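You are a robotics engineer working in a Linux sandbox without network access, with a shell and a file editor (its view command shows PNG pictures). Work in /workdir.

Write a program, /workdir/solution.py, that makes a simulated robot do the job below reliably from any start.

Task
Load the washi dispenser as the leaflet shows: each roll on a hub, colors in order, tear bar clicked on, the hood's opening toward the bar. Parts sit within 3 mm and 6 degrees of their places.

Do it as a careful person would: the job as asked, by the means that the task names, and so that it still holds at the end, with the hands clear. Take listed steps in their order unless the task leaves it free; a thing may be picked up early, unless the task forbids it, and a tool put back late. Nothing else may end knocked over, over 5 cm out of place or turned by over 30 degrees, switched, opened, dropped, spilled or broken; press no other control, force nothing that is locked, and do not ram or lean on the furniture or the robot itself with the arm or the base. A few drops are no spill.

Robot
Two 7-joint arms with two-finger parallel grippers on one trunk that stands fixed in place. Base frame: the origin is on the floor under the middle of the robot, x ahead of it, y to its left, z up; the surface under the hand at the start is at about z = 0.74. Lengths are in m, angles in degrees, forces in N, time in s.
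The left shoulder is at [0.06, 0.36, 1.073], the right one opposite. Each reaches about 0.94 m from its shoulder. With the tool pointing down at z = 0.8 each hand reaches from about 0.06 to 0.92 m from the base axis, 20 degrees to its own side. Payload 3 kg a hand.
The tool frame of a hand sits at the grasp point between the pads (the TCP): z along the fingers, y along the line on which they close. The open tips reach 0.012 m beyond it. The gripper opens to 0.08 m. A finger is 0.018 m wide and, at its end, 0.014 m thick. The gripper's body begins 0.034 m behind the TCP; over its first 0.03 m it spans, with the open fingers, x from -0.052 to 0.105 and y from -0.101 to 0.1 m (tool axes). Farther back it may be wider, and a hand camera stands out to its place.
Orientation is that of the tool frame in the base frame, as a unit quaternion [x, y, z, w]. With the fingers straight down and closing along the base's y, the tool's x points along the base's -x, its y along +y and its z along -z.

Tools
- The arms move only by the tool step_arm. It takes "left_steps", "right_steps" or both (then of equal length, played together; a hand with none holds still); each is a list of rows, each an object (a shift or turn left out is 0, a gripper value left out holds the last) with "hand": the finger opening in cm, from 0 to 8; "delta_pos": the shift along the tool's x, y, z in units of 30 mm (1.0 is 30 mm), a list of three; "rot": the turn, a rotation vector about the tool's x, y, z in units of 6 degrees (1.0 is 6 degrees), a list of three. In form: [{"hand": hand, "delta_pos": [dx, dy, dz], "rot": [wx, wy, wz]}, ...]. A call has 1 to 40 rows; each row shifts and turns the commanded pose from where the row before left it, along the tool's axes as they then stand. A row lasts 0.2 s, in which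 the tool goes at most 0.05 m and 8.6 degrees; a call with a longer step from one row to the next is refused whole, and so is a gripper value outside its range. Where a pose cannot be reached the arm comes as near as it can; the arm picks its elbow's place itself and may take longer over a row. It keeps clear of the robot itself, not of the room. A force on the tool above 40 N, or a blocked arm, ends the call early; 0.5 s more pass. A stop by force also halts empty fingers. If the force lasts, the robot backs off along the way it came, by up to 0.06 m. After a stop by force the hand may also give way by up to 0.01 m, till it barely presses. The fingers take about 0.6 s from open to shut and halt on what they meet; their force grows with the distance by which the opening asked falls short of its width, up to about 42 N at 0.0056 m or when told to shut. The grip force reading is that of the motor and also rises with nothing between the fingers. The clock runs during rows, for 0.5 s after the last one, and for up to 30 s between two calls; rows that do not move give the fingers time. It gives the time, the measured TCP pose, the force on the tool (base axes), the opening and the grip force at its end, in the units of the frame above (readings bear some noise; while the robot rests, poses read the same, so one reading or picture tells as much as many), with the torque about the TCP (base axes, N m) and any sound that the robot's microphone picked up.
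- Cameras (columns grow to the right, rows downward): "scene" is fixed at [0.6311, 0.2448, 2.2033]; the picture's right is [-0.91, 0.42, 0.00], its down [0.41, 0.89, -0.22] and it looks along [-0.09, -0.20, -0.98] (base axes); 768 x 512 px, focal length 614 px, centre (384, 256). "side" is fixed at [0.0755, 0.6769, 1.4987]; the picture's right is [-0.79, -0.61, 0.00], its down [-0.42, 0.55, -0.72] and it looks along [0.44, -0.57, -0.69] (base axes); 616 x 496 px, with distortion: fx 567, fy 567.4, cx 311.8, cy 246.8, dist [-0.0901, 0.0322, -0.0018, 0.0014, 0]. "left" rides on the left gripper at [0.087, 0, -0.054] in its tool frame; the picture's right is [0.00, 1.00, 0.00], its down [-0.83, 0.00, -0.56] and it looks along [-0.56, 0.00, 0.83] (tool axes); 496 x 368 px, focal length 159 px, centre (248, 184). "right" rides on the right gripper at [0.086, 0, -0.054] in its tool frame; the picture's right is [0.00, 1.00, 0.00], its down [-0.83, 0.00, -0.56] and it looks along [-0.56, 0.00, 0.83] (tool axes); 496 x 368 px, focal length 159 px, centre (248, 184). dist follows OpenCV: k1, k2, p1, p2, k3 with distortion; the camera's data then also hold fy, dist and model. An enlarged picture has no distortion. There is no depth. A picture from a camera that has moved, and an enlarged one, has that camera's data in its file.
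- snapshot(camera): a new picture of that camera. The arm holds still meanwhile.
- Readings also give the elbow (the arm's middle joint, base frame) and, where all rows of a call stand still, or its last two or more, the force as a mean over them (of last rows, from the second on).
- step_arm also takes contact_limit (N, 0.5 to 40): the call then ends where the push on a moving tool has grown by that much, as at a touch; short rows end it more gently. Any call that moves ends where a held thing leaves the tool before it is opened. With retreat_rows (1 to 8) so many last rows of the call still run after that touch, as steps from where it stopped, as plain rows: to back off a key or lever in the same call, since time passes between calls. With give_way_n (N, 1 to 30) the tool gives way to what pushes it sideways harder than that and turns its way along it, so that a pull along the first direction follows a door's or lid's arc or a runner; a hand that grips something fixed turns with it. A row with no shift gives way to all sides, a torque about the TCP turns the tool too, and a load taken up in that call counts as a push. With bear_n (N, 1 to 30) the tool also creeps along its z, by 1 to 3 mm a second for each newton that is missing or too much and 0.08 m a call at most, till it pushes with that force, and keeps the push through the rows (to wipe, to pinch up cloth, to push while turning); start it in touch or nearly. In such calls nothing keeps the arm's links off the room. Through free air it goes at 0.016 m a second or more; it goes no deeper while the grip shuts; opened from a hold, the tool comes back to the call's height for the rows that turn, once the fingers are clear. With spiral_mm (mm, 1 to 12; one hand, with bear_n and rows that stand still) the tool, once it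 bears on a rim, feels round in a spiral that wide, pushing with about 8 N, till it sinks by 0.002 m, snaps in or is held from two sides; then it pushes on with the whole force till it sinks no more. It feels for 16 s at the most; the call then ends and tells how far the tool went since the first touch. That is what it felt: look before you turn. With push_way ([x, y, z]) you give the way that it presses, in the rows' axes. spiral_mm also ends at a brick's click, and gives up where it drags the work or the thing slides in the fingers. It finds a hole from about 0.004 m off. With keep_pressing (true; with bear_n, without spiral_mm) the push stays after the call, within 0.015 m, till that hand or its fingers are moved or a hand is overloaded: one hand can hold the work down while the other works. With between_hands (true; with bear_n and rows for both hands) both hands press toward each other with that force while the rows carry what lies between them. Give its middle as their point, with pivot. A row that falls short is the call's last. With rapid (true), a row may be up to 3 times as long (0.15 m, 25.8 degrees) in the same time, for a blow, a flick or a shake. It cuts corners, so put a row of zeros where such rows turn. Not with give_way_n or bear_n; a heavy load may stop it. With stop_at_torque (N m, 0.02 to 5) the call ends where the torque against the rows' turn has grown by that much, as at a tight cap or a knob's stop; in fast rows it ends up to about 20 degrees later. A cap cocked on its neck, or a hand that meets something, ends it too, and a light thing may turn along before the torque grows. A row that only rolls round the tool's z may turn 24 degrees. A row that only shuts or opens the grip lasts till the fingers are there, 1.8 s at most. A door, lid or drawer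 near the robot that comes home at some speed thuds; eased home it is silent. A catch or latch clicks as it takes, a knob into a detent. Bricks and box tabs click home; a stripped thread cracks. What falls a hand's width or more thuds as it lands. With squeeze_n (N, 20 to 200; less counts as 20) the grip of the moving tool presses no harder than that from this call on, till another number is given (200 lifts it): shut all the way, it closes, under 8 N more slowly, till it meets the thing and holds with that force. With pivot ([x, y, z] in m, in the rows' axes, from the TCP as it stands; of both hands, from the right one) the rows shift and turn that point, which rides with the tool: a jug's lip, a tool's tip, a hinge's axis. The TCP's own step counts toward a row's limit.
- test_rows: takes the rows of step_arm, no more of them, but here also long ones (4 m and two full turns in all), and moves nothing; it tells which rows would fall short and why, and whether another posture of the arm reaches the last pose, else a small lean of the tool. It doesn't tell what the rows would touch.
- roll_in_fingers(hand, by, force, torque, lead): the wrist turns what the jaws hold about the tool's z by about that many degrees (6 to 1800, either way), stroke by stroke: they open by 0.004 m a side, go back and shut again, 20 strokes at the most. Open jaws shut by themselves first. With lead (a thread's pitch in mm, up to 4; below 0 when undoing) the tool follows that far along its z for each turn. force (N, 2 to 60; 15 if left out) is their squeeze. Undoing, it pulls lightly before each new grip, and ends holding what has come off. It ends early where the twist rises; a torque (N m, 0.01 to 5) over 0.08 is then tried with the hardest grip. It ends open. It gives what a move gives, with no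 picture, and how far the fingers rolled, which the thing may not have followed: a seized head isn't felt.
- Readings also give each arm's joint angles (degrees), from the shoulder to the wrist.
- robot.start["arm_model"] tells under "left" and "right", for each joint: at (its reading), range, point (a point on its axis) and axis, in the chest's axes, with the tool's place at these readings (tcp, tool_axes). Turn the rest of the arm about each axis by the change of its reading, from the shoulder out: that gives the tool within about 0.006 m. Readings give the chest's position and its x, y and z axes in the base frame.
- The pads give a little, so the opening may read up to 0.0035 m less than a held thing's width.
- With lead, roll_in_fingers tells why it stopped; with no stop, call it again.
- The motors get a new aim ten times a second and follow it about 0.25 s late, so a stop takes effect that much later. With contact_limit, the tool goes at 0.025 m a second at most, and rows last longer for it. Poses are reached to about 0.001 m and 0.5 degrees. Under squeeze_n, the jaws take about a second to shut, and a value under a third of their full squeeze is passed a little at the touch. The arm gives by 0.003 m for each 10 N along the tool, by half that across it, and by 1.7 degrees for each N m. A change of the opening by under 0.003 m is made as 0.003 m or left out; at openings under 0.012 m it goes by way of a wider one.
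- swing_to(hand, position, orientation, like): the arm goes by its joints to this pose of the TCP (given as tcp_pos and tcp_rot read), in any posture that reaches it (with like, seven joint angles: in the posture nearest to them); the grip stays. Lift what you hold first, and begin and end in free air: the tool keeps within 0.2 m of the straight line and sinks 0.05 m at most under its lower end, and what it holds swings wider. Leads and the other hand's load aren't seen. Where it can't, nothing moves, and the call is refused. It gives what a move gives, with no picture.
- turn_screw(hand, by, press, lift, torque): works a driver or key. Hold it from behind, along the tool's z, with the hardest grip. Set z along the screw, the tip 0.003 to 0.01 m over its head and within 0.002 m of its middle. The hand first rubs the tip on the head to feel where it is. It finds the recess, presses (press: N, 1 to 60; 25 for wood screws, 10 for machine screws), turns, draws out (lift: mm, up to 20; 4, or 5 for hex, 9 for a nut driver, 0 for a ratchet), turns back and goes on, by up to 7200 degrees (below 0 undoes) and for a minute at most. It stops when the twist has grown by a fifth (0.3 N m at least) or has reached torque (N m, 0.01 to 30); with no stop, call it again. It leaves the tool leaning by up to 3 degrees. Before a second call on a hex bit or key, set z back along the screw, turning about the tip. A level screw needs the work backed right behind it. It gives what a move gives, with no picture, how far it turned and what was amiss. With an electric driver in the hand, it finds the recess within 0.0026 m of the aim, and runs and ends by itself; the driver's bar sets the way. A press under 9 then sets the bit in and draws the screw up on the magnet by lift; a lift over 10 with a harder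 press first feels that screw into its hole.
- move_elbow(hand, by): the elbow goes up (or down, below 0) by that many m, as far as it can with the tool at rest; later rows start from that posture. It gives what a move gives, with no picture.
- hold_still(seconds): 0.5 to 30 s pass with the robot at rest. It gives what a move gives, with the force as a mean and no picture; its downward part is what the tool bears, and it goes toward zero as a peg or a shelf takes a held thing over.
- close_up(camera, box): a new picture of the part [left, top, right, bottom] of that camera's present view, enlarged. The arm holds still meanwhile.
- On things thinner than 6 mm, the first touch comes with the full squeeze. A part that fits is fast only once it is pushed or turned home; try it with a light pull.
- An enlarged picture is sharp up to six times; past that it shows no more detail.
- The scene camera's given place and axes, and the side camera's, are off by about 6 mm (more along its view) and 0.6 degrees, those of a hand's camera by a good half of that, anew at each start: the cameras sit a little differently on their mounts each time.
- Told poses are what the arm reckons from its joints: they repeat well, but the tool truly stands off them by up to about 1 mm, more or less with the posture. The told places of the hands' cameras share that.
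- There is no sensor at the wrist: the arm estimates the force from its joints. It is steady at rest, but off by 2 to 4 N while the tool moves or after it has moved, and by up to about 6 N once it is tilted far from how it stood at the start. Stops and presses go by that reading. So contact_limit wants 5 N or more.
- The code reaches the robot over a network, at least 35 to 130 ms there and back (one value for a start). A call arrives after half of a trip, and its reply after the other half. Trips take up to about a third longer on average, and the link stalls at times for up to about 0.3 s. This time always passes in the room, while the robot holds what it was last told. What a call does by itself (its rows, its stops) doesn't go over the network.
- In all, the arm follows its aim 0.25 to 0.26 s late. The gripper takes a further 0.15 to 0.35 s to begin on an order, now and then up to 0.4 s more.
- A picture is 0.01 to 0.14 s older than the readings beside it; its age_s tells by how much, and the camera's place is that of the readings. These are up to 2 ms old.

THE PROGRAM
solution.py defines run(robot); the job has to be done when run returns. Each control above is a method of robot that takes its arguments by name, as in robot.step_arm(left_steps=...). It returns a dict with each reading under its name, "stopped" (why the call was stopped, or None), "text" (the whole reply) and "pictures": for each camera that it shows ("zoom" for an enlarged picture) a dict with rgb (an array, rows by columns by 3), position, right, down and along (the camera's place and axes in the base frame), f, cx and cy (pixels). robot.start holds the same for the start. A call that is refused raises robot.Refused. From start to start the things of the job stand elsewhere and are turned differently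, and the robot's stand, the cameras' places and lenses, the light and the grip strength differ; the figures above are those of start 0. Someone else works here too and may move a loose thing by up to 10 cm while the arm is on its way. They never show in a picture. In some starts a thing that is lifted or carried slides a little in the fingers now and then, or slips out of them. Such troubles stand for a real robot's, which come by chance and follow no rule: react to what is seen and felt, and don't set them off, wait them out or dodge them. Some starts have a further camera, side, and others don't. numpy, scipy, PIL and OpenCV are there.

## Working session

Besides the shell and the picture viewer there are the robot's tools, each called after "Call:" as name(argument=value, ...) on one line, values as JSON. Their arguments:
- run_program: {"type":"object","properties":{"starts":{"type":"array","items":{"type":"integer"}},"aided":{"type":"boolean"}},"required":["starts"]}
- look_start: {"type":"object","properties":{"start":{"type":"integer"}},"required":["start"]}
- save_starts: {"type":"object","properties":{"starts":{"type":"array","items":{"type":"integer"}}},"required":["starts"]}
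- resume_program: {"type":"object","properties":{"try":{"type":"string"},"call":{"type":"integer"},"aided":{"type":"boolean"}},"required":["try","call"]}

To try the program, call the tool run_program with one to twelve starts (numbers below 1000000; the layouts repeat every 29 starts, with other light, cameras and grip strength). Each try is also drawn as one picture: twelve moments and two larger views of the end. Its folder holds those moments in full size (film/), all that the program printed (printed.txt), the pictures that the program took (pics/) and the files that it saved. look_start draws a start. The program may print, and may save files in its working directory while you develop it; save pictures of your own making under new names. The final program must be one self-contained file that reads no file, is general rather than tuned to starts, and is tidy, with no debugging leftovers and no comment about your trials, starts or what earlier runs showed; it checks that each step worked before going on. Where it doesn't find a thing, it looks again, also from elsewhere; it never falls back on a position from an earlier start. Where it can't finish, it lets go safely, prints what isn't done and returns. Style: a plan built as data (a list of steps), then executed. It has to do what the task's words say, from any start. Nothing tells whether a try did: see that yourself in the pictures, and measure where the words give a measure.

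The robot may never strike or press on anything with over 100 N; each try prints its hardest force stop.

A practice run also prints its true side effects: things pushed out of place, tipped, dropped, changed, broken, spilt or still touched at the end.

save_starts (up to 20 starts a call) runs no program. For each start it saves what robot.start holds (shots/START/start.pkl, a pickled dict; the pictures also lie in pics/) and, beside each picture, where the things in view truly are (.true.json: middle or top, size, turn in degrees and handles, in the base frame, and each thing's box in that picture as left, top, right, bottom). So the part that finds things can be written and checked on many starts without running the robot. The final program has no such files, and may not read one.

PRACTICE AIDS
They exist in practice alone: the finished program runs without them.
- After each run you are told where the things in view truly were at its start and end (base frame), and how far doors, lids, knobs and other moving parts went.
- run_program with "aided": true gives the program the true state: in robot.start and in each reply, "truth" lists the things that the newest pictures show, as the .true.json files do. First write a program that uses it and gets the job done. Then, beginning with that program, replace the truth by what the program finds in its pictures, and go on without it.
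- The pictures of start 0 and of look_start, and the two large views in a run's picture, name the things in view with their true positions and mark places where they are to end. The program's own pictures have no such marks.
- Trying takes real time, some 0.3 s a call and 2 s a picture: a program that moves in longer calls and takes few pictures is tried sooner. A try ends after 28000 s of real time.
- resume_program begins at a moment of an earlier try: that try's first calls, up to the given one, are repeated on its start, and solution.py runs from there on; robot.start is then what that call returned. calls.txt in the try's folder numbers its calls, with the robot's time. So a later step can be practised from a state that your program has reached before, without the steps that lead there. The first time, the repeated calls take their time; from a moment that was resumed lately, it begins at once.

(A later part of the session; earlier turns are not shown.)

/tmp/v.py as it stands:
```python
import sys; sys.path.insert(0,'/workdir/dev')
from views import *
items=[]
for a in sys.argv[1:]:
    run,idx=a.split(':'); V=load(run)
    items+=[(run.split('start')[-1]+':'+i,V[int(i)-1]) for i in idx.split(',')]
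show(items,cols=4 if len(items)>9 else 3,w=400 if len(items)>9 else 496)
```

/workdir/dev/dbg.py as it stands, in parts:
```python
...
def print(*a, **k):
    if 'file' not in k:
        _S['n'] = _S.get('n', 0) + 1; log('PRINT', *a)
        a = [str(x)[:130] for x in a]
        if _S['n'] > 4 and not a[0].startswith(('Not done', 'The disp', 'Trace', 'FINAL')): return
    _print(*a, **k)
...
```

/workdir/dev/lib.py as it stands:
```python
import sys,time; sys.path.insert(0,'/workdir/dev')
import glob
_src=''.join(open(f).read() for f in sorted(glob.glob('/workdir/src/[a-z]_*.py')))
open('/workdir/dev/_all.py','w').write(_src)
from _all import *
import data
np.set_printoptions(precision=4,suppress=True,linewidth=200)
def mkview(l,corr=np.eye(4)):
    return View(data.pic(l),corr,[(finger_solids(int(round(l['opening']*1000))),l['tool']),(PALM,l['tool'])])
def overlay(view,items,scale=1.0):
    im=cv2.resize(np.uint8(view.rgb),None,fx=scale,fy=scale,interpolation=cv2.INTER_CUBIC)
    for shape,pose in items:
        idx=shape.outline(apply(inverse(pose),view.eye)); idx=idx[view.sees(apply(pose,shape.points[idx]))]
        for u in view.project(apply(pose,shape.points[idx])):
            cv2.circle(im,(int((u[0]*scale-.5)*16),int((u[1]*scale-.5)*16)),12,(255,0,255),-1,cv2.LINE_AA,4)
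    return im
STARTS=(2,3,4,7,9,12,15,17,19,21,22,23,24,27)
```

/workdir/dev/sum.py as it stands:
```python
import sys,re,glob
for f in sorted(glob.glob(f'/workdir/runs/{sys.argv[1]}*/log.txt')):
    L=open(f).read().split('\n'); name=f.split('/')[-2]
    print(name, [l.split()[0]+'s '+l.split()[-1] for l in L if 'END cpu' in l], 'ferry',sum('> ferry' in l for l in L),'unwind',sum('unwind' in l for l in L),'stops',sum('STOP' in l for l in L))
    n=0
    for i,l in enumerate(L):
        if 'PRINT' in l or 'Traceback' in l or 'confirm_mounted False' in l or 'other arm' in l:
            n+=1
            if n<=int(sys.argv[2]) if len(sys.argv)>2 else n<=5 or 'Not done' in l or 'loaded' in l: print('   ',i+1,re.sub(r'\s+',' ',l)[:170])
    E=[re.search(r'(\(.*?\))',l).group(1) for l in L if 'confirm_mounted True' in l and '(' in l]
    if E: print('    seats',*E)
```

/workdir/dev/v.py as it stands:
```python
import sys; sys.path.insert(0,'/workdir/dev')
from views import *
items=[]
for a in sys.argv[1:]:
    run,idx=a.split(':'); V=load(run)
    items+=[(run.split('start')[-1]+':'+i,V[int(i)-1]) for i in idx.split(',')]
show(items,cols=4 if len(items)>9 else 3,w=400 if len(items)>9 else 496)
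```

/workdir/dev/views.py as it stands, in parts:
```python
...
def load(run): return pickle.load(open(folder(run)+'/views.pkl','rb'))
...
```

```bash
cd /workdir; python dev/sum.py 020 6 | grep -v "is loaded"; n=$(grep -n "> hang_roll roll 4" runs/020_start9/log.txt | head -1 | cut -d: -f1); awk -v n=$n 'NR>=n+8 && NR<=n+125' runs/020_start9/log.txt | grep -v -E "test_rows|^        (hood|tear|base|roll [1235])|STOP" | cut -c1-190
```

```text
020_start0 ['791s 115'] ferry 3 unwind 6 stops 2
    seats (0.6,-0.6,-0.5) (0.3,0.1,-0.5) (0.8,-1.0,-0.5) (-0.4,-0.8,-0.5) (0.6,-0.5,-0.5) (0.4,-0.1,0.8)
020_start1 ['854s 135'] ferry 4 unwind 18 stops 3
    223  571 c415 v81 confirm_mounted False BASE:0.61 ROLL_ON_HUB:0.42 wide washi roll (-2.1,-0.5,-0.5) T90
    seats (1.2,-0.7,-0.5) (1.7,0.1,-0.5) (1.3,-0.1,-0.5) (-2.1,-0.5,-0.5) (1.5,-0.4,-0.5) (1.3,-0.1,0.8)
020_start11 ['695s 112'] ferry 1 unwind 11 stops 2
    seats (1.2,-0.1,-0.5) (0.8,-0.1,-0.5) (-0.7,0.8,-0.5) (1.7,-0.4,-0.5) (0.2,-0.5,-0.5) (0.3,-0.2,0.8)
020_start13 ['939s 149'] ferry 5 unwind 11 stops 5
    317  772 c555 v105 PRINT put the hood on: the hood is not where it was
    346  823 c593 v117 PRINT put the hood on: the base is not where it was
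    seats (1.1,-0.5,-0.5) (0.5,-0.2,-0.5) (1.0,-0.2,-0.5) (0.4,0.1,-0.5) (0.6,-0.9,-0.5) (-0.2,-0.9,0.8)
020_start14 ['960s 210'] ferry 5 unwind 11 stops 2
    seats (1.1,-0.2,-0.5) (0.5,-0.2,-0.5) (1.0,-0.2,-0.5) (0.5,-0.2,-0.5) (0.9,-0.2,-0.5) (1.0,-0.2,0.8)
020_start17 ['1253s 224'] ferry 3 unwind 11 stops 5
    229  578 c441 v110 PRINT put a hub into roll 5: the right arm did not get where it was sent (stopped in row 11 (right hand): the held thing left the tool; the commanded pose 
    268  660 c495 v125 PRINT put a hub into roll 5: the roll 5 is not where it was
    342  830 c610 v150 PRINT click the tear bar on: the tear bar has turned too far in the fingers
    380  903 c656 v163 PRINT click the tear bar on: the tear bar does not sit in the fingers as it should
    453  1098 c771 v187 PRINT put the hood on: the left arm did not get where it was sent (stopped in row 17 (left hand): the held thing left the tool; the commanded pose is now 
    478  1144 c799 v195 PRINT put the hood on: the left arm did not get where it was sent (stopped in row 2 (left hand): the held thing left the tool; the commanded pose is now t
    seats (0.5,0.5,-0.5) (0.5,0.3,-0.5) (1.9,0.5,-0.5) (0.7,-0.9,-0.5) (1.8,0.2,-0.5) (0.2,-0.9,0.8)
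020_start4 ['864s 162'] ferry 3 unwind 13 stops 5
    98  226 c170 v46 PRINT put a hub into roll 2: the right arm did not get where it was sent (stopped in row 6 (right hand): the held thing left the tool; the commanded pose is
    175  386 c293 v76 PRINT put a hub into roll 3: the right arm did not get where it was sent (stopped in row 12 (right hand): the held thing left the tool; the commanded pose i
    seats (1.1,-0.2,-0.5) (1.5,-1.2,-0.5) (1.0,0.8,-0.5) (1.4,-0.2,-0.5) (0.9,-0.2,-0.5) (0.0,-0.2,0.8)
020_start5 ['809s 121'] ferry 4 unwind 11 stops 3
    seats (1.6,1.3,-0.5) (1.6,-0.0,-0.5) (0.8,-0.2,-0.5) (0.3,0.6,-0.5) (0.3,-0.7,-0.5) (0.8,-0.2,0.8)
020_start6 ['747s 129'] ferry 2 unwind 10 stops 2
    seats (1.3,-0.9,-0.5) (0.5,0.1,-0.5) (0.5,-0.2,-0.5) (0.6,-0.4,-0.5) (0.6,-0.6,-0.5) (-0.6,-0.9,0.8)
020_start9 ['1506s 625'] ferry 3 unwind 13 stops 7
    245  612 c439 v84 PRINT hang roll 4 in its bay: the roll 4 does not go into its place
    293  704 c503 v101 PRINT hang roll 4 in its bay: the roll 4 does not go into its place
    320  779 c556 v135 PRINT put a hub into roll 4: the roll 4 is not in sight
    340  838 c598 v165 PRINT put a hub into roll 4: the roll 4 is not in sight
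    360  897 c642 v197 PRINT put a hub into roll 4: the roll 4 is not in sight
    380  959 c689 v232 PRINT put a hub into roll 4: the roll 4 is not in sight
    seats (2.1,-0.2,-0.5) (1.5,-0.2,-0.5) (1.0,-0.2,-0.5)
  545 c389 v77      unwind left (33,1,-59,121,1,58,-26)
  549 c391 v77     travel r (0.498,-0.018,0.882) yaw90 lean45 J(-39,47,68,140,2,5,-78)
  549 c392 v78     measure_load ROLL_ON_HUB:0.64 w45.0 held(-0.8,0.0,13.3) ax(1,-0,-57) roll 4 ROLL_ON_HUB (0.498,-0.008,0.874) t45 err(0.6,1.4,-0.3) T45
  556 c394 v78     travel l (0.499,0.045,0.913) yaw-89 lean45 J(132,-43,-105,142,7,9,-80)
  562 c399 v79     feel short 0.3
  570 c404 v79     travel r (0.551,-0.601,1.049) yaw0 lean1 J(-138,-3,111,120,4,58,-29)
  574 c405 v79     unwind right (-38,1,12,121,0,58,-26)
  576 c407 v79    travel l (0.406,-0.011,0.849) yaw-89 lean0 J(164,-33,-120,133,-48,39,-9)
  576 c408 v80    measure_load ROLL_ON_HUB:0.57 w44.6 held(-10.6,0.0,4.4) ax(-57,-0,0) roll 4 ROLL_ON_HUB (0.406,-0.021,0.845) t90 err(-0.6,-0.1,1.8) T90
  576 c408 v80    track ROLL_ON_HUB:0.57 BASE:0.40 base BASE (0.399,0.011,0.773) t0 y-89.3 err(-0.2,-1.8,0.4) T0 Y-90.0
  581 c412 v81    measure_load ROLL_ON_HUB:0.51 w44.6 held(-10.4,-0.5,3.7) ax(-57,0,0) roll 4 ROLL_ON_HUB (0.406,-0.021,0.825) t90 err(0.1,-0.2,2.0) T90
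  581 c412 v81    track ROLL_ON_HUB:0.51 BASE:0.35 base BASE (0.399,0.011,0.773) t0 y-89.3 err(-0.4,-1.7,0.4) T0 Y-90.0
  586 c416 v81    feel short 0.9
  587 c417 v81    feel short 0.5
  588 c418 v81    feel short 1.5
  589 c420 v82    measure_load ROLL_ON_HUB:0.50 w44.6 held(-10.4,-0.4,3.3) ax(-57,0,0) roll 4 ROLL_ON_HUB (0.406,-0.022,0.822) t90 err(0.7,-0.5,2.1) T91
  589 c420 v82    track ROLL_ON_HUB:0.50 BASE:0.32 base BASE (0.399,0.010,0.773) t0 y-89.4 err(-0.5,-3.5,0.4) T0 Y-90.0
  594 c424 v83    measure_load ROLL_ON_HUB:0.50 w44.6 held(-10.5,-0.3,3.5) ax(-57,0,0) roll 4 ROLL_ON_HUB (0.407,-0.023,0.824) t90 err(-0.1,0.2,1.9) T90
  594 c424 v83    track ROLL_ON_HUB:0.50 BASE:0.40 base BASE (0.399,0.011,0.773) t0 y-89.2 err(-0.0,-1.6,0.4) T0 Y-90.0
  599 c428 v83    feel short 0.8
  601 c429 v83    feel short 1.0
  602 c430 v83    feel short 1.6
  603 c432 v84    measure_load ROLL_ON_HUB:0.50 w44.6 held(-10.9,-0.7,3.2) ax(-57,0,-0) roll 4 ROLL_ON_HUB (0.407,-0.022,0.822) t90 err(0.7,0.3,2.3) T90
  603 c432 v84    track ROLL_ON_HUB:0.50 BASE:0.32 base BASE (0.399,0.011,0.773) t0 y-89.2 err(-0.1,-1.9,0.4) T0 Y-90.0
  609 c436 v84    feel short 0.7
  610 c437 v84    feel short 0.3
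  611 c438 v84    feel short 2.1
  612 c439 v84    ! hang_roll the roll 4 does not go into its place ROLL_ON_HUB:0.50 BASE:0.32
  612 c439 v84   PRINT hang roll 4 in its bay: the roll 4 does not go into its place
  612 c439 v84   > withdraw
  614 c440 v84   > empty_hands
  614 c440 v84    > set_down left
  618 c442 v84     travel l (0.507,-0.075,0.830) yaw150 lean0 J(164,-72,-106,105,-76,71,-126)
  618 c443 v85     measure_load ROLL_ON_HUB:0.70 w44.6 held(-10.4,-0.0,4.0) ax(-57,-0,-0) roll 4 ROLL_ON_HUB (0.498,-0.069,0.826) t90 err(1.3,-0.4,2.3) T90
  624 c446 v85     feel short 2.7
  626 c449 v86     inspect ROLL_ON_HUB:0.63 roll 4 ROLL_ON_HUB (0.501,-0.063,0.774) t90 err(1.2,-0.4,2.7) T90
  634 c451 v86    travel l (0.389,0.211,1.031) yaw-0 lean8 J(90,-54,-60,147,-39,78,58)
  638 c453 v86    travel r (0.387,-0.188,1.030) yaw-0 lean8 J(-13,-31,37,148,22,67,8)
  638 c463 v96   survey 
        roll 4 ROLL_ON_HUB (0.500,-0.065,0.771) t90 err(-0.1,-2.3,-0.4) T90 h108
        hub HUB (0.312,-0.257,0.765) t31 err(-0.4,-0.0,1.8) T31 [13s]
  638 c463 v96   > hang_roll roll 4
  638 c463 v96    choose roll 4 left cost 3.5 (0.509,-0.070,0.775) yaw149 lean1
  654 c465 v96     travel r (0.551,-0.601,1.049) yaw0 lean0 J(-37,1,11,120,-0,58,-26)
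  662 c467 v96    travel l (0.509,-0.070,0.831) yaw149 lean1 J(162,-76,-103,105,-80,75,-127)
  662 c468 v97    inspect ROLL_ON_HUB:0.65 roll 4 ROLL_ON_HUB (0.501,-0.063,0.774) t90 err(1.5,-0.4,2.5) T90
  662 c468 v97    choose roll 4 left cost 3.5 (0.510,-0.068,0.778) yaw150 lean1
  666 c471 v97    feel short 0.7
  676 c478 v97    travel l (0.408,-0.010,0.848) yaw-90 lean0 J(150,-63,-102,130,-75,64,3)
  676 c479 v98    measure_load ROLL_ON_HUB:0.57 w43.9 held(-9.6,-0.2,3.5) ax(-57,0,-1) roll 4 ROLL_ON_HUB (0.408,-0.020,0.844) t90 err(0.2,0.1,2.4) T90
  676 c479 v98    track ROLL_ON_HUB:0.57 BASE:0.34 base BASE (0.399,0.011,0.773) t0 y-89.4 err(0.4,-2.2,0.4) T0 Y-90.0
  680 c483 v99    measure_load ROLL_ON_HUB:0.57 w43.9 held(-9.9,-0.5,3.7) ax(-57,0,-1) roll 4 ROLL_ON_HUB (0.408,-0.022,0.823) t90 err(0.9,0.4,2.4) T91
  680 c483 v99    track ROLL_ON_HUB:0.57 BASE:0.35 base BASE (0.399,0.011,0.773) t0 y-89.2 err(0.2,-2.4,0.4) T0 Y-90.0
  686 c487 v99    feel short 0.4
  687 c488 v99    feel short 0.8
  688 c489 v99    feel short 1.8
  689 c491 v100   measure_load ROLL_ON_HUB:0.51 w43.9 held(-10.0,-0.5,3.5) ax(-57,0,-1) roll 4 ROLL_ON_HUB (0.408,-0.023,0.824) t90 err(0.8,-0.6,2.7) T90
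  689 c491 v100   track ROLL_ON_HUB:0.51 BASE:0.32 base BASE (0.399,0.011,0.773) t0 y-89.2 err(0.1,-0.7,0.4) T0 Y-90.0
  695 c495 v100   feel short 0.5
  696 c496 v100   feel short 0.6
  698 c497 v100   feel short 1.9
  698 c499 v101   measure_load ROLL_ON_HUB:0.50 w43.9 held(-10.2,-0.6,3.7) ax(-57,0,-1) roll 4 ROLL_ON_HUB (0.408,-0.020,0.824) t90 err(0.9,-0.4,2.6) T91
  698 c499 v101   track ROLL_ON_HUB:0.50 BASE:0.30 base BASE (0.399,0.010,0.773) t0 y-89.3 err(0.1,-2.1,0.4) T0 Y-90.0
  703 c502 v101   feel short 8.0
  704 c503 v101   ! hang_roll the roll 4 does not go into its place ROLL_ON_HUB:0.50 BASE:0.30
  704 c503 v101  PRINT hang roll 4 in its bay: the roll 4 does not go into its place
  704 c503 v101  > withdraw
  705 c504 v101  > empty_hands
  705 c504 v101   > set_down left
  710 c506 v101    travel l (0.507,0.047,0.830) yaw150 lean0 J(142,-74,-102,122,-82,72,-129)
  710 c507 v102    measure_load ROLL_ON_HUB:0.75 w43.9 held(-10.2,-0.2,3.8) ax(-57,0,-2) roll 4 ROLL_ON_HUB (0.499,0.052,0.826) t88 err(1.7,0.0,2.1) T88
  716 c509 v102    feel short 1.7
  718 c512 v103    inspect ROLL_ON_HUB:0.69 roll 4 ROLL_ON_HUB (0.498,0.052,0.773) t90 err(0.6,0.2,2.0) T90
  726 c514 v103   travel l (0.388,0.211,1.030) yaw0 lean8 J(88,-52,-59,148,-38,76,57)
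  729 c516 v103   travel r (0.388,-0.189,1.030) yaw-0 lean8 J(-12,-30,36,148,21,67,9)
  756 c535 v120   travel l (0.339,0.312,1.000) yaw-60 lean0 J(71,-81,-58,164,-57,90,-3)
  759 c537 v120   travel r (0.338,-0.287,1.000) yaw60 lean0 J(1,-46,15,169,13,57,-56)
  775 c548 v129   travel r (0.360,-0.169,0.980) yaw-45 lean0 J(-16,-39,51,158,36,56,50)
  779 c550 v129   travel l (0.359,0.191,0.980) yaw45 lean0 J(80,-45,-54,159,-42,59,106)
  779 c556 v135  survey 
        hub HUB (0.312,-0.257,0.765) t31 err(-0.4,0.3,2.1) T31
        hub HUB (0.498,0.054,0.774) t90 err(1.7,1.9,2.8) T90 [41s]
  779 c556 v135  > insert_hub roll 4
  779 c556 v135   ! insert_hub the roll 4 is not in sight ROLL:0.28 ROLL_WITH_HUB_UP:0.26 ROLL_ON_HUB:0.25
  779 c556 v135  PRINT put a hub into roll 4: the roll 4 is not in sight
  779 c556 v135  > withdraw
  789 c558 v135   travel l (0.388,0.213,1.030) yaw-0 lean8 J(90,-54,-60,147,-40,79,59)
  791 c560 v135   travel r (0.388,-0.189,1.030) yaw0 lean8 J(-13,-31,37,148,22,67,8)
  815 c577 v150   travel r (0.335,-0.287,1.000) yaw60 lean0 J(0,-47,16,169,14,58,-56)
  818 c579 v150   travel l (0.335,0.311,1.000) yaw-60 lean0 J(72,-83,-58,164,-58,92,-1)
  834 c590 v159   travel l (0.360,0.192,0.981) yaw45 lean0 J(83,-48,-56,159,-44,61,108)
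  838 c592 v159   travel r (0.359,-0.168,0.979) yaw-45 lean0 J(-17,-40,52,158,38,56,50)
  838 c598 v165  survey 
```

```bash
cd /workdir; python - <<'E'
import sys; sys.path.insert(0,'/workdir/dev')
from views import *
V=load('020_start9')
for i in range(103,135):
    r=V[i]; F=r['fits']
    print(i+1,r['side'][0],r['who'][-1],' '.join(f"{k}:{f[1]:.2f}@{np.round(f[0][:3,3],3)}" for k,f in F.items() if f[1]==max(g[1] for g in F.values())))
E
```

```text
104 l overlook BOARD:0.39@[0.389 0.012 0.748]
105 r overlook BOARD:0.39@[0.389 0.012 0.748]
106 r sighting_at BASE:0.38@[0.401 0.013 0.746]
107 l sighting_at HOOD:0.37@[0.439 0.189 0.747]
108 r sighting_at HOOD:0.37@[0.439 0.189 0.747]
109 l sighting_at ROLL:0.40@[0.5   0.052 0.772]
110 l sighting_at ROLL:0.82@[0.253 0.345 0.757]
111 l sighting_at ROLL:0.82@[0.253 0.345 0.758]
112 l sighting_at ROLL:0.81@[0.253 0.345 0.757]
113 l sighting_at ROLL:0.42@[0.254 0.344 0.776]
114 l sighting_at ROLL:0.48@[0.25  0.351 0.759]
115 l sighting_at ROLL_ON_HUB:0.39@[0.5   0.051 0.771]
116 l sighting_at BAR:0.34@[ 0.47  -0.233  0.757]
117 r sighting_at BAR:0.34@[ 0.47  -0.233  0.757]
118 r sighting_at HUB:0.73@[ 0.312 -0.257  0.765]
119 l sighting_at HUB:0.55@[0.497 0.054 0.774]
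120 l sighting_at HUB:0.56@[0.498 0.054 0.774]
121 l overlook BOARD:0.36@[0.389 0.012 0.748]
122 r overlook BOARD:0.36@[0.389 0.012 0.748]
123 l sighting_at ROLL:0.29@[0.478 0.134 0.762]
124 l sighting_at ROLL:0.14@[0.462 0.131 0.766]
125 l sighting_at ROLL:0.26@[0.451 0.176 0.812]
126 l sighting_at ROLL:0.38@[0.413 0.192 0.806]
127 r sighting_at ROLL:0.41@[ 0.299 -0.188  0.782]
128 r sighting_at ROLL:0.38@[ 0.29  -0.167  0.789]
129 r sighting_at ROLL:0.42@[ 0.284 -0.171  0.776]
130 l overlook BOARD:0.37@[0.388 0.012 0.747]
131 r overlook BOARD:0.37@[0.388 0.012 0.747]
132 l sighting_at ROLL:0.29@[0.46  0.226 0.805]
133 l sighting_at ROLL:0.57@[0.498 0.053 0.773]
134 l sighting_at ROLL:0.29@[0.237 0.13  0.796]
135 l sighting_at ROLL:0.28@[0.244 0.133 0.815]
```

```bash
cd /workdir; python dev/v.py 020_start9:104,109,115,119,133,103
```

```text
(no output)
```

View /tmp/s.png

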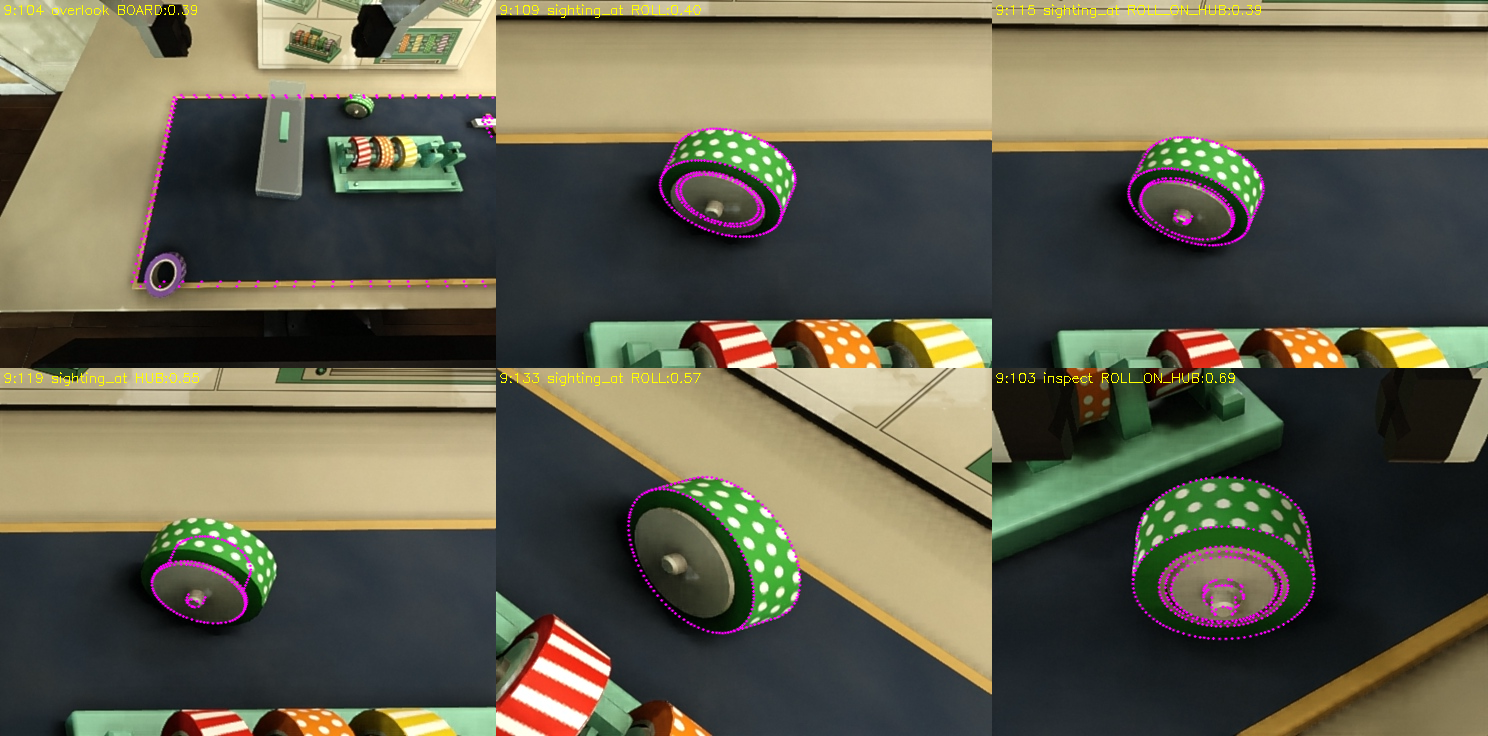

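```bash
cd /workdir; awk 'NR>=305 && NR<=362' runs/020_start13/log.txt | grep -v -E "test_rows|^        (tear|roll)|STOP|travel|unwind|  ! " | cut -c1-190; echo; awk 'NR>=258 && NR<=490' runs/020_start17/log.txt | grep -v -E "test_rows|^        (base|roll [1-4])|STOP|travel|unwind|  ! |withdraw|survey" | cut -c1-190 | sed -n '1,14p;40,140p'
```

```text
  745 c540 v102    SOUND heard: snap
  745 c540 v102   feel short 15.3
  748 c543 v102  > put_hood_on hood
  766 c552 v104   examine HOOD:0.32 hood HOOD (0.708,0.324,0.784) t1 y-77.6 err(-0.2,0.9,-0.6) T0 Y-77.0 (0.05,0.04,0.24,0.28)
  766 c552 v104   choose hood left cost 0.0 (0.708,0.324,0.820) yaw-78 lean1
  772 c555 v105  PRINT put the hood on: the hood is not where it was
  772 c555 v105  > withdraw
  784 c568 v112  survey 
        base BASE (0.561,0.041,0.773) t0 y-76.4 err(0.3,1.7,0.4) T0 Y-76.0
        hood HOOD (0.657,0.337,0.784) t1 y110.5 err(0.6,0.2,-0.7) T0 Y-70.0
  784 c568 v112  > put_hood_on hood
  803 c576 v114   examine HOOD:0.31 hood HOOD (0.656,0.338,0.786) t1 y-70.2 err(0.3,0.6,1.0) T0 Y-70.0 (0.04,0.03,0.28,0.19)
  803 c576 v114   choose hood left cost 2.2 (0.658,0.336,0.823) yaw-70 lean15
  808 c579 v115   inspect HOOD:0.35 hood HOOD (0.656,0.337,0.785) t1 y-70.1 err(-0.2,0.2,0.0) T0 Y-70.0
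  808 c579 v115   choose hood left cost 2.3 (0.656,0.336,0.822) yaw-70 lean14
  812 c581 v115   feel short 0.9
  820 c589 v116   measure_load HOOD:0.55 w11.5 held(-18.0,-0.0,71.9) ax(15,0,-55) hood HOOD (0.570,0.042,0.877) t0 y-76.3 err(-0.3,1.1,-0.3) T1 Y-76.0
  820 c589 v116   track HOOD:0.55 BASE:0.24 base BASE (0.561,0.040,0.773) t0 y-76.5 err(-0.1,0.7,0.4) T0 Y-76.0
  823 c593 v117   measure_load HOOD:0.55 w11.5 held(-17.9,-0.1,72.0) ax(15,0,-55) hood HOOD (0.568,0.041,0.855) t0 y-76.3 err(0.2,0.7,-0.5) T1 Y-76.0
  823 c593 v117  PRINT put the hood on: the base is not where it was
  823 c593 v117  > withdraw
  825 c594 v117  > empty_hands
  825 c594 v117   > set_down left
  827 c597 v118    measure_load HOOD:0.50 w11.5 held(-17.9,-0.1,71.9) ax(15,0,-55) hood HOOD (0.670,0.090,0.841) t0 y-75.4 err(-0.2,0.4,0.1) T0 Y-75.0
  831 c599 v118    feel short 0.6
  833 c602 v119    inspect HOOD:0.66 hood HOOD (0.670,0.091,0.785) t0 y-75.0 err(-0.3,0.6,-0.1) T0 Y-75.0
  841 c611 v124  survey 
        base BASE (0.561,0.040,0.773) t0 y-76.4 err(0.2,1.4,0.4) T0 Y-76.0

  633 c478 v123   choose hub right cost 4.0 (0.574,0.181,0.773) yaw0 lean23
  643 c483 v124   inspect HUB:0.84 hub HUB (0.585,0.182,0.764) t79 err(-1.6,-0.1,-0.3) T79
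  643 c483 v124   choose hub right cost 4.0 (0.574,0.182,0.772) yaw1 lean23
  649 c487 v124   feel short 0.9
  660 c495 v125   measure_load HUB:0.78 w33.7 held(-8.4,-0.1,11.3) ax(48,-0,-32) hub HUB (0.525,0.001,0.808) t1 err(-1.2,0.4,0.4) T1
  660 c495 v125  PRINT put a hub into roll 5: the roll 5 is not where it was
  662 c496 v125  > empty_hands
  662 c496 v125   > set_down right
  670 c499 v126    measure_load HUB:0.83 w33.7 held(-8.2,0.0,11.9) ax(48,0,-32) hub HUB (0.546,0.101,0.818) t31 err(-0.5,0.2,0.2) T31
  674 c501 v126    feel short 0.3
  676 c504 v127    inspect HUB:0.89 hub HUB (0.546,0.101,0.762) t30 err(-0.7,-0.1,-0.6) T31
        roll 5 ROLL (0.525,0.001,0.757) t1 err(-2.2,0.3,0.4) T0 h-65
        hood HOOD (0.738,0.254,0.787) t0 y99.2 err(-3.5,1.3,2.2) T0 Y-80.0
        tear bar BAR (0.664,-0.265,0.755) t90 y-151.1 err(0.8,1.4,-0.4) T90 Y29.0
  795 c587 v145   feel short 0.6
  797 c588 v145   feel short 0.3
  799 c591 v146    track BASE:0.63 base BASE (0.641,-0.020,0.773) t0 y76.1 err(-0.6,0.5,0.4) T0 Y76.0
  799 c591 v146   confirm_mounted True BASE:0.63 ROLL_ON_HUB:0.62 wide washi roll (1.8,0.2,-0.5) T90
  799 c591 v146  > click_bar tear bar
  810 c597 v148   examine BAR:0.66 tear bar BAR (0.662,-0.266,0.754) t91 y-151.1 err(-0.9,0.1,-0.7) T90 Y29.0 holes 0.17 [4s]
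  810 c597 v148   > turn_bar_over tear bar
  810 c597 v148    choose tear bar right cost 1.0 (0.702,-0.246,0.764) yaw29 lean1
  818 c600 v149    inspect BAR:0.55 tear bar BAR (0.662,-0.266,0.754) t91 y-151.1 err(-0.8,-0.1,-0.9) T90 Y29.0
  818 c600 v149    choose tear bar right cost 1.0 (0.702,-0.246,0.764) yaw29 lean1
  823 c604 v149    feel short 0.9
  826 c607 v149    > hand_over right
  830 c610 v150     measure_load BAR:0.39 w11.2 held(27.0,-4.4,7.2) ax(-0,57,0) tear bar BAR (0.544,0.039,0.876) t45 y5.9 err(17.0,-3.1,5.6) T48 Y-3.0
  830 c610 v150  PRINT click the tear bar on: the tear bar has turned too far in the fingers
  832 c611 v150  > empty_hands
  832 c611 v150   > set_down right
  836 c614 v151    measure_load BAR:0.43 w11.2 held(26.5,-4.4,6.4) ax(-0,57,0) tear bar BAR (0.545,0.101,0.811) t90 y104.3 err(-6.4,16.8,8.7) T92 Y105.0
  840 c616 v151    feel short 1.2
  842 c619 v152    inspect BAR:0.56 tear bar BAR (0.549,0.090,0.751) t89 y105.9 err(-3.6,7.4,-4.1) T90 Y106.0
        roll 5 ROLL_ON_HUB (0.647,0.046,0.788) t90 err(-2.5,-0.9,0.5) T90 h-65
        hood HOOD (0.738,0.255,0.787) t1 y99.2 err(-3.5,1.7,2.1) T0 Y-80.0
        tear bar BAR (0.553,0.084,0.756) t86 y-74.3 err(-0.2,1.2,0.7) T90 Y106.0 [8s]
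  850 c630 v159  > click_bar tear bar
  873 c639 v161   examine BAR:0.55 tear bar BAR (0.552,0.083,0.754) t91 y-74.4 err(-1.0,-0.4,-0.8) T90 Y106.0 holes 0.41 [5s]
  873 c639 v161   > turn_bar_over tear bar
  873 c639 v161    choose tear bar right cost 0.0 (0.545,0.112,0.764) yaw106 lean1
  889 c644 v162    inspect BAR:0.54 tear bar BAR (0.552,0.083,0.754) t90 y-74.4 err(-1.0,-0.5,-0.7) T90 Y106.0
  889 c644 v162    choose tear bar right cost 0.0 (0.545,0.112,0.764) yaw106 lean0
  894 c648 v162    feel short 0.6
  899 c653 v162    > hand_over right
  903 c656 v163  PRINT click the tear bar on: the tear bar does not sit in the fingers as it should
  905 c657 v163  > empty_hands
  905 c657 v163   > set_down right
  915 c662 v164    feel short 0.2
  917 c665 v165    inspect BAR:0.82 tear bar BAR (0.586,0.181,0.755) t90 y164.9 err(-1.2,0.5,-0.0) T90 Y165.0
        roll 5 ROLL_ON_HUB (0.648,0.046,0.788) t90 err(-2.5,-1.1,0.5) T90 h-65
        hood HOOD (0.739,0.255,0.787) t0 y99.2 err(-3.3,1.7,1.8) T0 Y-80.0
        tear bar BAR (0.587,0.182,0.754) t87 y-15.2 err(0.2,0.5,-0.6) T90 Y165.0 [7s]
  925 c676 v172  > click_bar tear bar
  944 c684 v174   examine BAR:0.56 tear bar BAR (0.587,0.181,0.755) t88 y-15.3 err(-0.3,-0.1,-0.3) T90 Y165.0 holes 0.22 [5s]
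  944 c684 v174   > turn_bar_over tear bar
  944 c684 v174    choose tear bar right cost 0.0 (0.558,0.191,0.765) yaw165 lean2
  959 c689 v175    inspect BAR:0.43 tear bar BAR (0.587,0.181,0.755) t88 y-15.2 err(-0.3,-0.2,-0.3) T90 Y165.0
  959 c689 v175    choose tear bar right cost 0.1 (0.558,0.191,0.765) yaw165 lean2
  964 c693 v175    feel short 0.8
  969 c698 v175    > hand_over right
  975 c701 v176     measure_load BAR:0.43 w11.2 held(29.9,-5.0,10.1) ax(1,57,-1) tear bar BAR (0.509,-0.040,0.874) t45 y1.2 err(-1.8,0.2,1.3) T48 Y0.0
  984 c706 v177     feel short 0.3
  988 c709 v177    > set_down left
  998 c714 v178     measure_load BAR:0.61 w10.5 held(-29.9,-0.2,16.1) ax(0,-0,-57) tear bar BAR (0.548,0.161,0.809) t1 y-179.5 err(0.1,-0.6,-0.4) T1 Y-180.0
 1002 c716 v178     feel short 1.2
 1004 c719 v179     inspect BAR:0.61 tear bar BAR (0.549,0.161,0.756) t4 y180.0 err(0.3,-0.3,0.5) T0 Y180.0
 1004 c719 v179  > click_bar tear bar
 1019 c725 v181   examine BAR:0.53 tear bar BAR (0.549,0.161,0.755) t1 y179.8 err(-0.2,0.1,-0.3) T0 Y180.0 holes 0.97 [4s]
 1019 c725 v181   choose tear bar right cost 0.0 (0.549,0.161,0.764) yaw180 lean1
 1034 c730 v182   inspect BAR:0.37 tear bar BAR (0.548,0.161,0.755) t3 y180.0 err(-0.9,0.2,-0.1) T0 Y180.0
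 1034 c730 v182   choose tear bar right cost 0.1 (0.548,0.162,0.764) yaw180 lean3
 1039 c734 v182   feel short 0.2
 1046 c739 v183   measure_load BAR:0.54 w10.9 held(0.2,0.3,15.5) ax(0,1,-57) tear bar BAR (0.676,-0.027,0.813) t1 y76.8 err(-1.1,0.2,-0.1) T3 Y77.0
 1046 c739 v183   track BAR:0.54 BASE:0.44 base BASE (0.641,-0.020,0.773) t0 y76.1 err(-0.9,0.2,0.4) T0 Y76.0
 1050 c743 v184   measure_load BAR:0.53 w10.5 held(0.1,0.1,15.7) ax(0,1,-57) tear bar BAR (0.677,-0.028,0.792) t0 y76.0 err(-0.9,-0.1,-0.6) T2 Y76.0
 1050 c743 v184   track BAR:0.53 BASE:0.52 base BASE (0.641,-0.020,0.773) t0 y76.0 err(-0.6,0.2,0.4) T0 Y76.0
 1055 c747 v184   feel short 1.5
 1059 c748 v184    SOUND heard: snap
 1059 c748 v184   feel short 14.7
 1062 c751 v184  > put_hood_on hood
 1075 c759 v186   examine HOOD:0.34 hood HOOD (0.742,0.253,0.786) t1 y-80.1 err(0.5,0.2,0.7) T0 Y-80.0 (0.04,0.02,0.08,0.15)
 1075 c759 v186   choose hood left cost 1.0 (0.743,0.255,0.823) yaw100 lean16
 1086 c762 v187   inspect HOOD:0.33 hood HOOD (0.742,0.253,0.785) t1 y-80.1 err(0.2,0.1,-0.1) T0 Y-80.0
 1086 c762 v187   choose hood left cost 1.0 (0.742,0.255,0.822) yaw100 lean16
 1091 c766 v187   feel short 0.4
 1098 c771 v187  PRINT put the hood on: the left arm did not get where it was sent (stopped in row 17 (left hand): the held thing left the tool; the commanded pose is now the measured one)
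        roll 5 ROLL_ON_HUB (0.648,0.046,0.788) t90 err(-3.0,-0.7,0.5) T90 h-65
        hood HOOD (0.642,0.215,0.785) t1 y174.9 err(-0.2,0.8,0.1) T0 Y175.0
        tear bar BAR (0.676,-0.028,0.781) t0 y76.1 err(-1.7,0.3,-0.4) T0 Y76.0 [6s]
 1108 c782 v192  > put_hood_on hood
 1126 c790 v194   examine HOOD:0.41 hood HOOD (0.642,0.214,0.785) t0 y174.8 err(-0.2,-0.3,-0.1) T0 Y175.0 (0.03,0.03,0.21,0.60)
 1126 c790 v194   choose hood left cost 1.7 (0.642,0.214,0.820) yaw175 lean0
 1136 c793 v195   inspect HOOD:0.44 hood HOOD (0.642,0.214,0.785) t1 y174.8 err(0.2,-0.1,0.0) T0 Y175.0
 1136 c793 v195   choose hood left cost 1.8 (0.642,0.214,0.820) yaw175 lean1
 1142 c797 v195   feel short 0.4
 1144 c799 v195  PRINT put the hood on: the left arm did not get where it was sent (stopped in row 2 (left hand): the held thing left the tool; the commanded pose is now the measured one)
        roll 5 ROLL_ON_HUB (0.648,0.046,0.788) t90 err(-3.2,-0.6,0.5) T90 h-65
        hood HOOD (0.641,0.215,0.785) t0 y174.7 err(-0.0,1.3,0.4) T0 Y175.0
        tear bar BAR (0.676,-0.028,0.781) t0 y76.1 err(-1.9,0.4,-0.4) T0 Y76.0 [6s]
```

```bash
cd /workdir; ls; wc -l src/*; cat dev/build.sh; cat dev/ed.py
```

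```text
dev
dump.py
mont.py
pics
runs
shots
solution.py
src
start0
  127 src/a_geometry.py
  209 src/b_shapes.py
  312 src/c_vision.py
  158 src/d_arm.py
  100 src/e_parts.py
  197 src/f_bench.py
  291 src/g_finding.py
  208 src/h_handling.py
  226 src/i_job.py
 1828 total
#!/bin/sh
cd /workdir
if [ "$1" = final ]; then cat src/[a-z]_*.py > solution.py; else cat src/[a-z]_*.py dev/dbg.py > solution.py; fi
python -c "import ast;ast.parse(open('solution.py').read())" && wc -l solution.py
def sub(f,a,b,n=1):
    s=open('/workdir/src/'+f).read()
    assert s.count(a)>=1,(f,a)
    assert n==0 or s.count(a)==n,(f,a,s.count(a))
    open('/workdir/src/'+f,'w').write(s.replace(a,b))
def between(f,a,b,new):
    s=open('/workdir/src/'+f).read()
    i=s.index(a); j=len(s) if b is None else s.index(b,i+1)
    open('/workdir/src/'+f,'w').write(s[:i]+new+s[j:])
```

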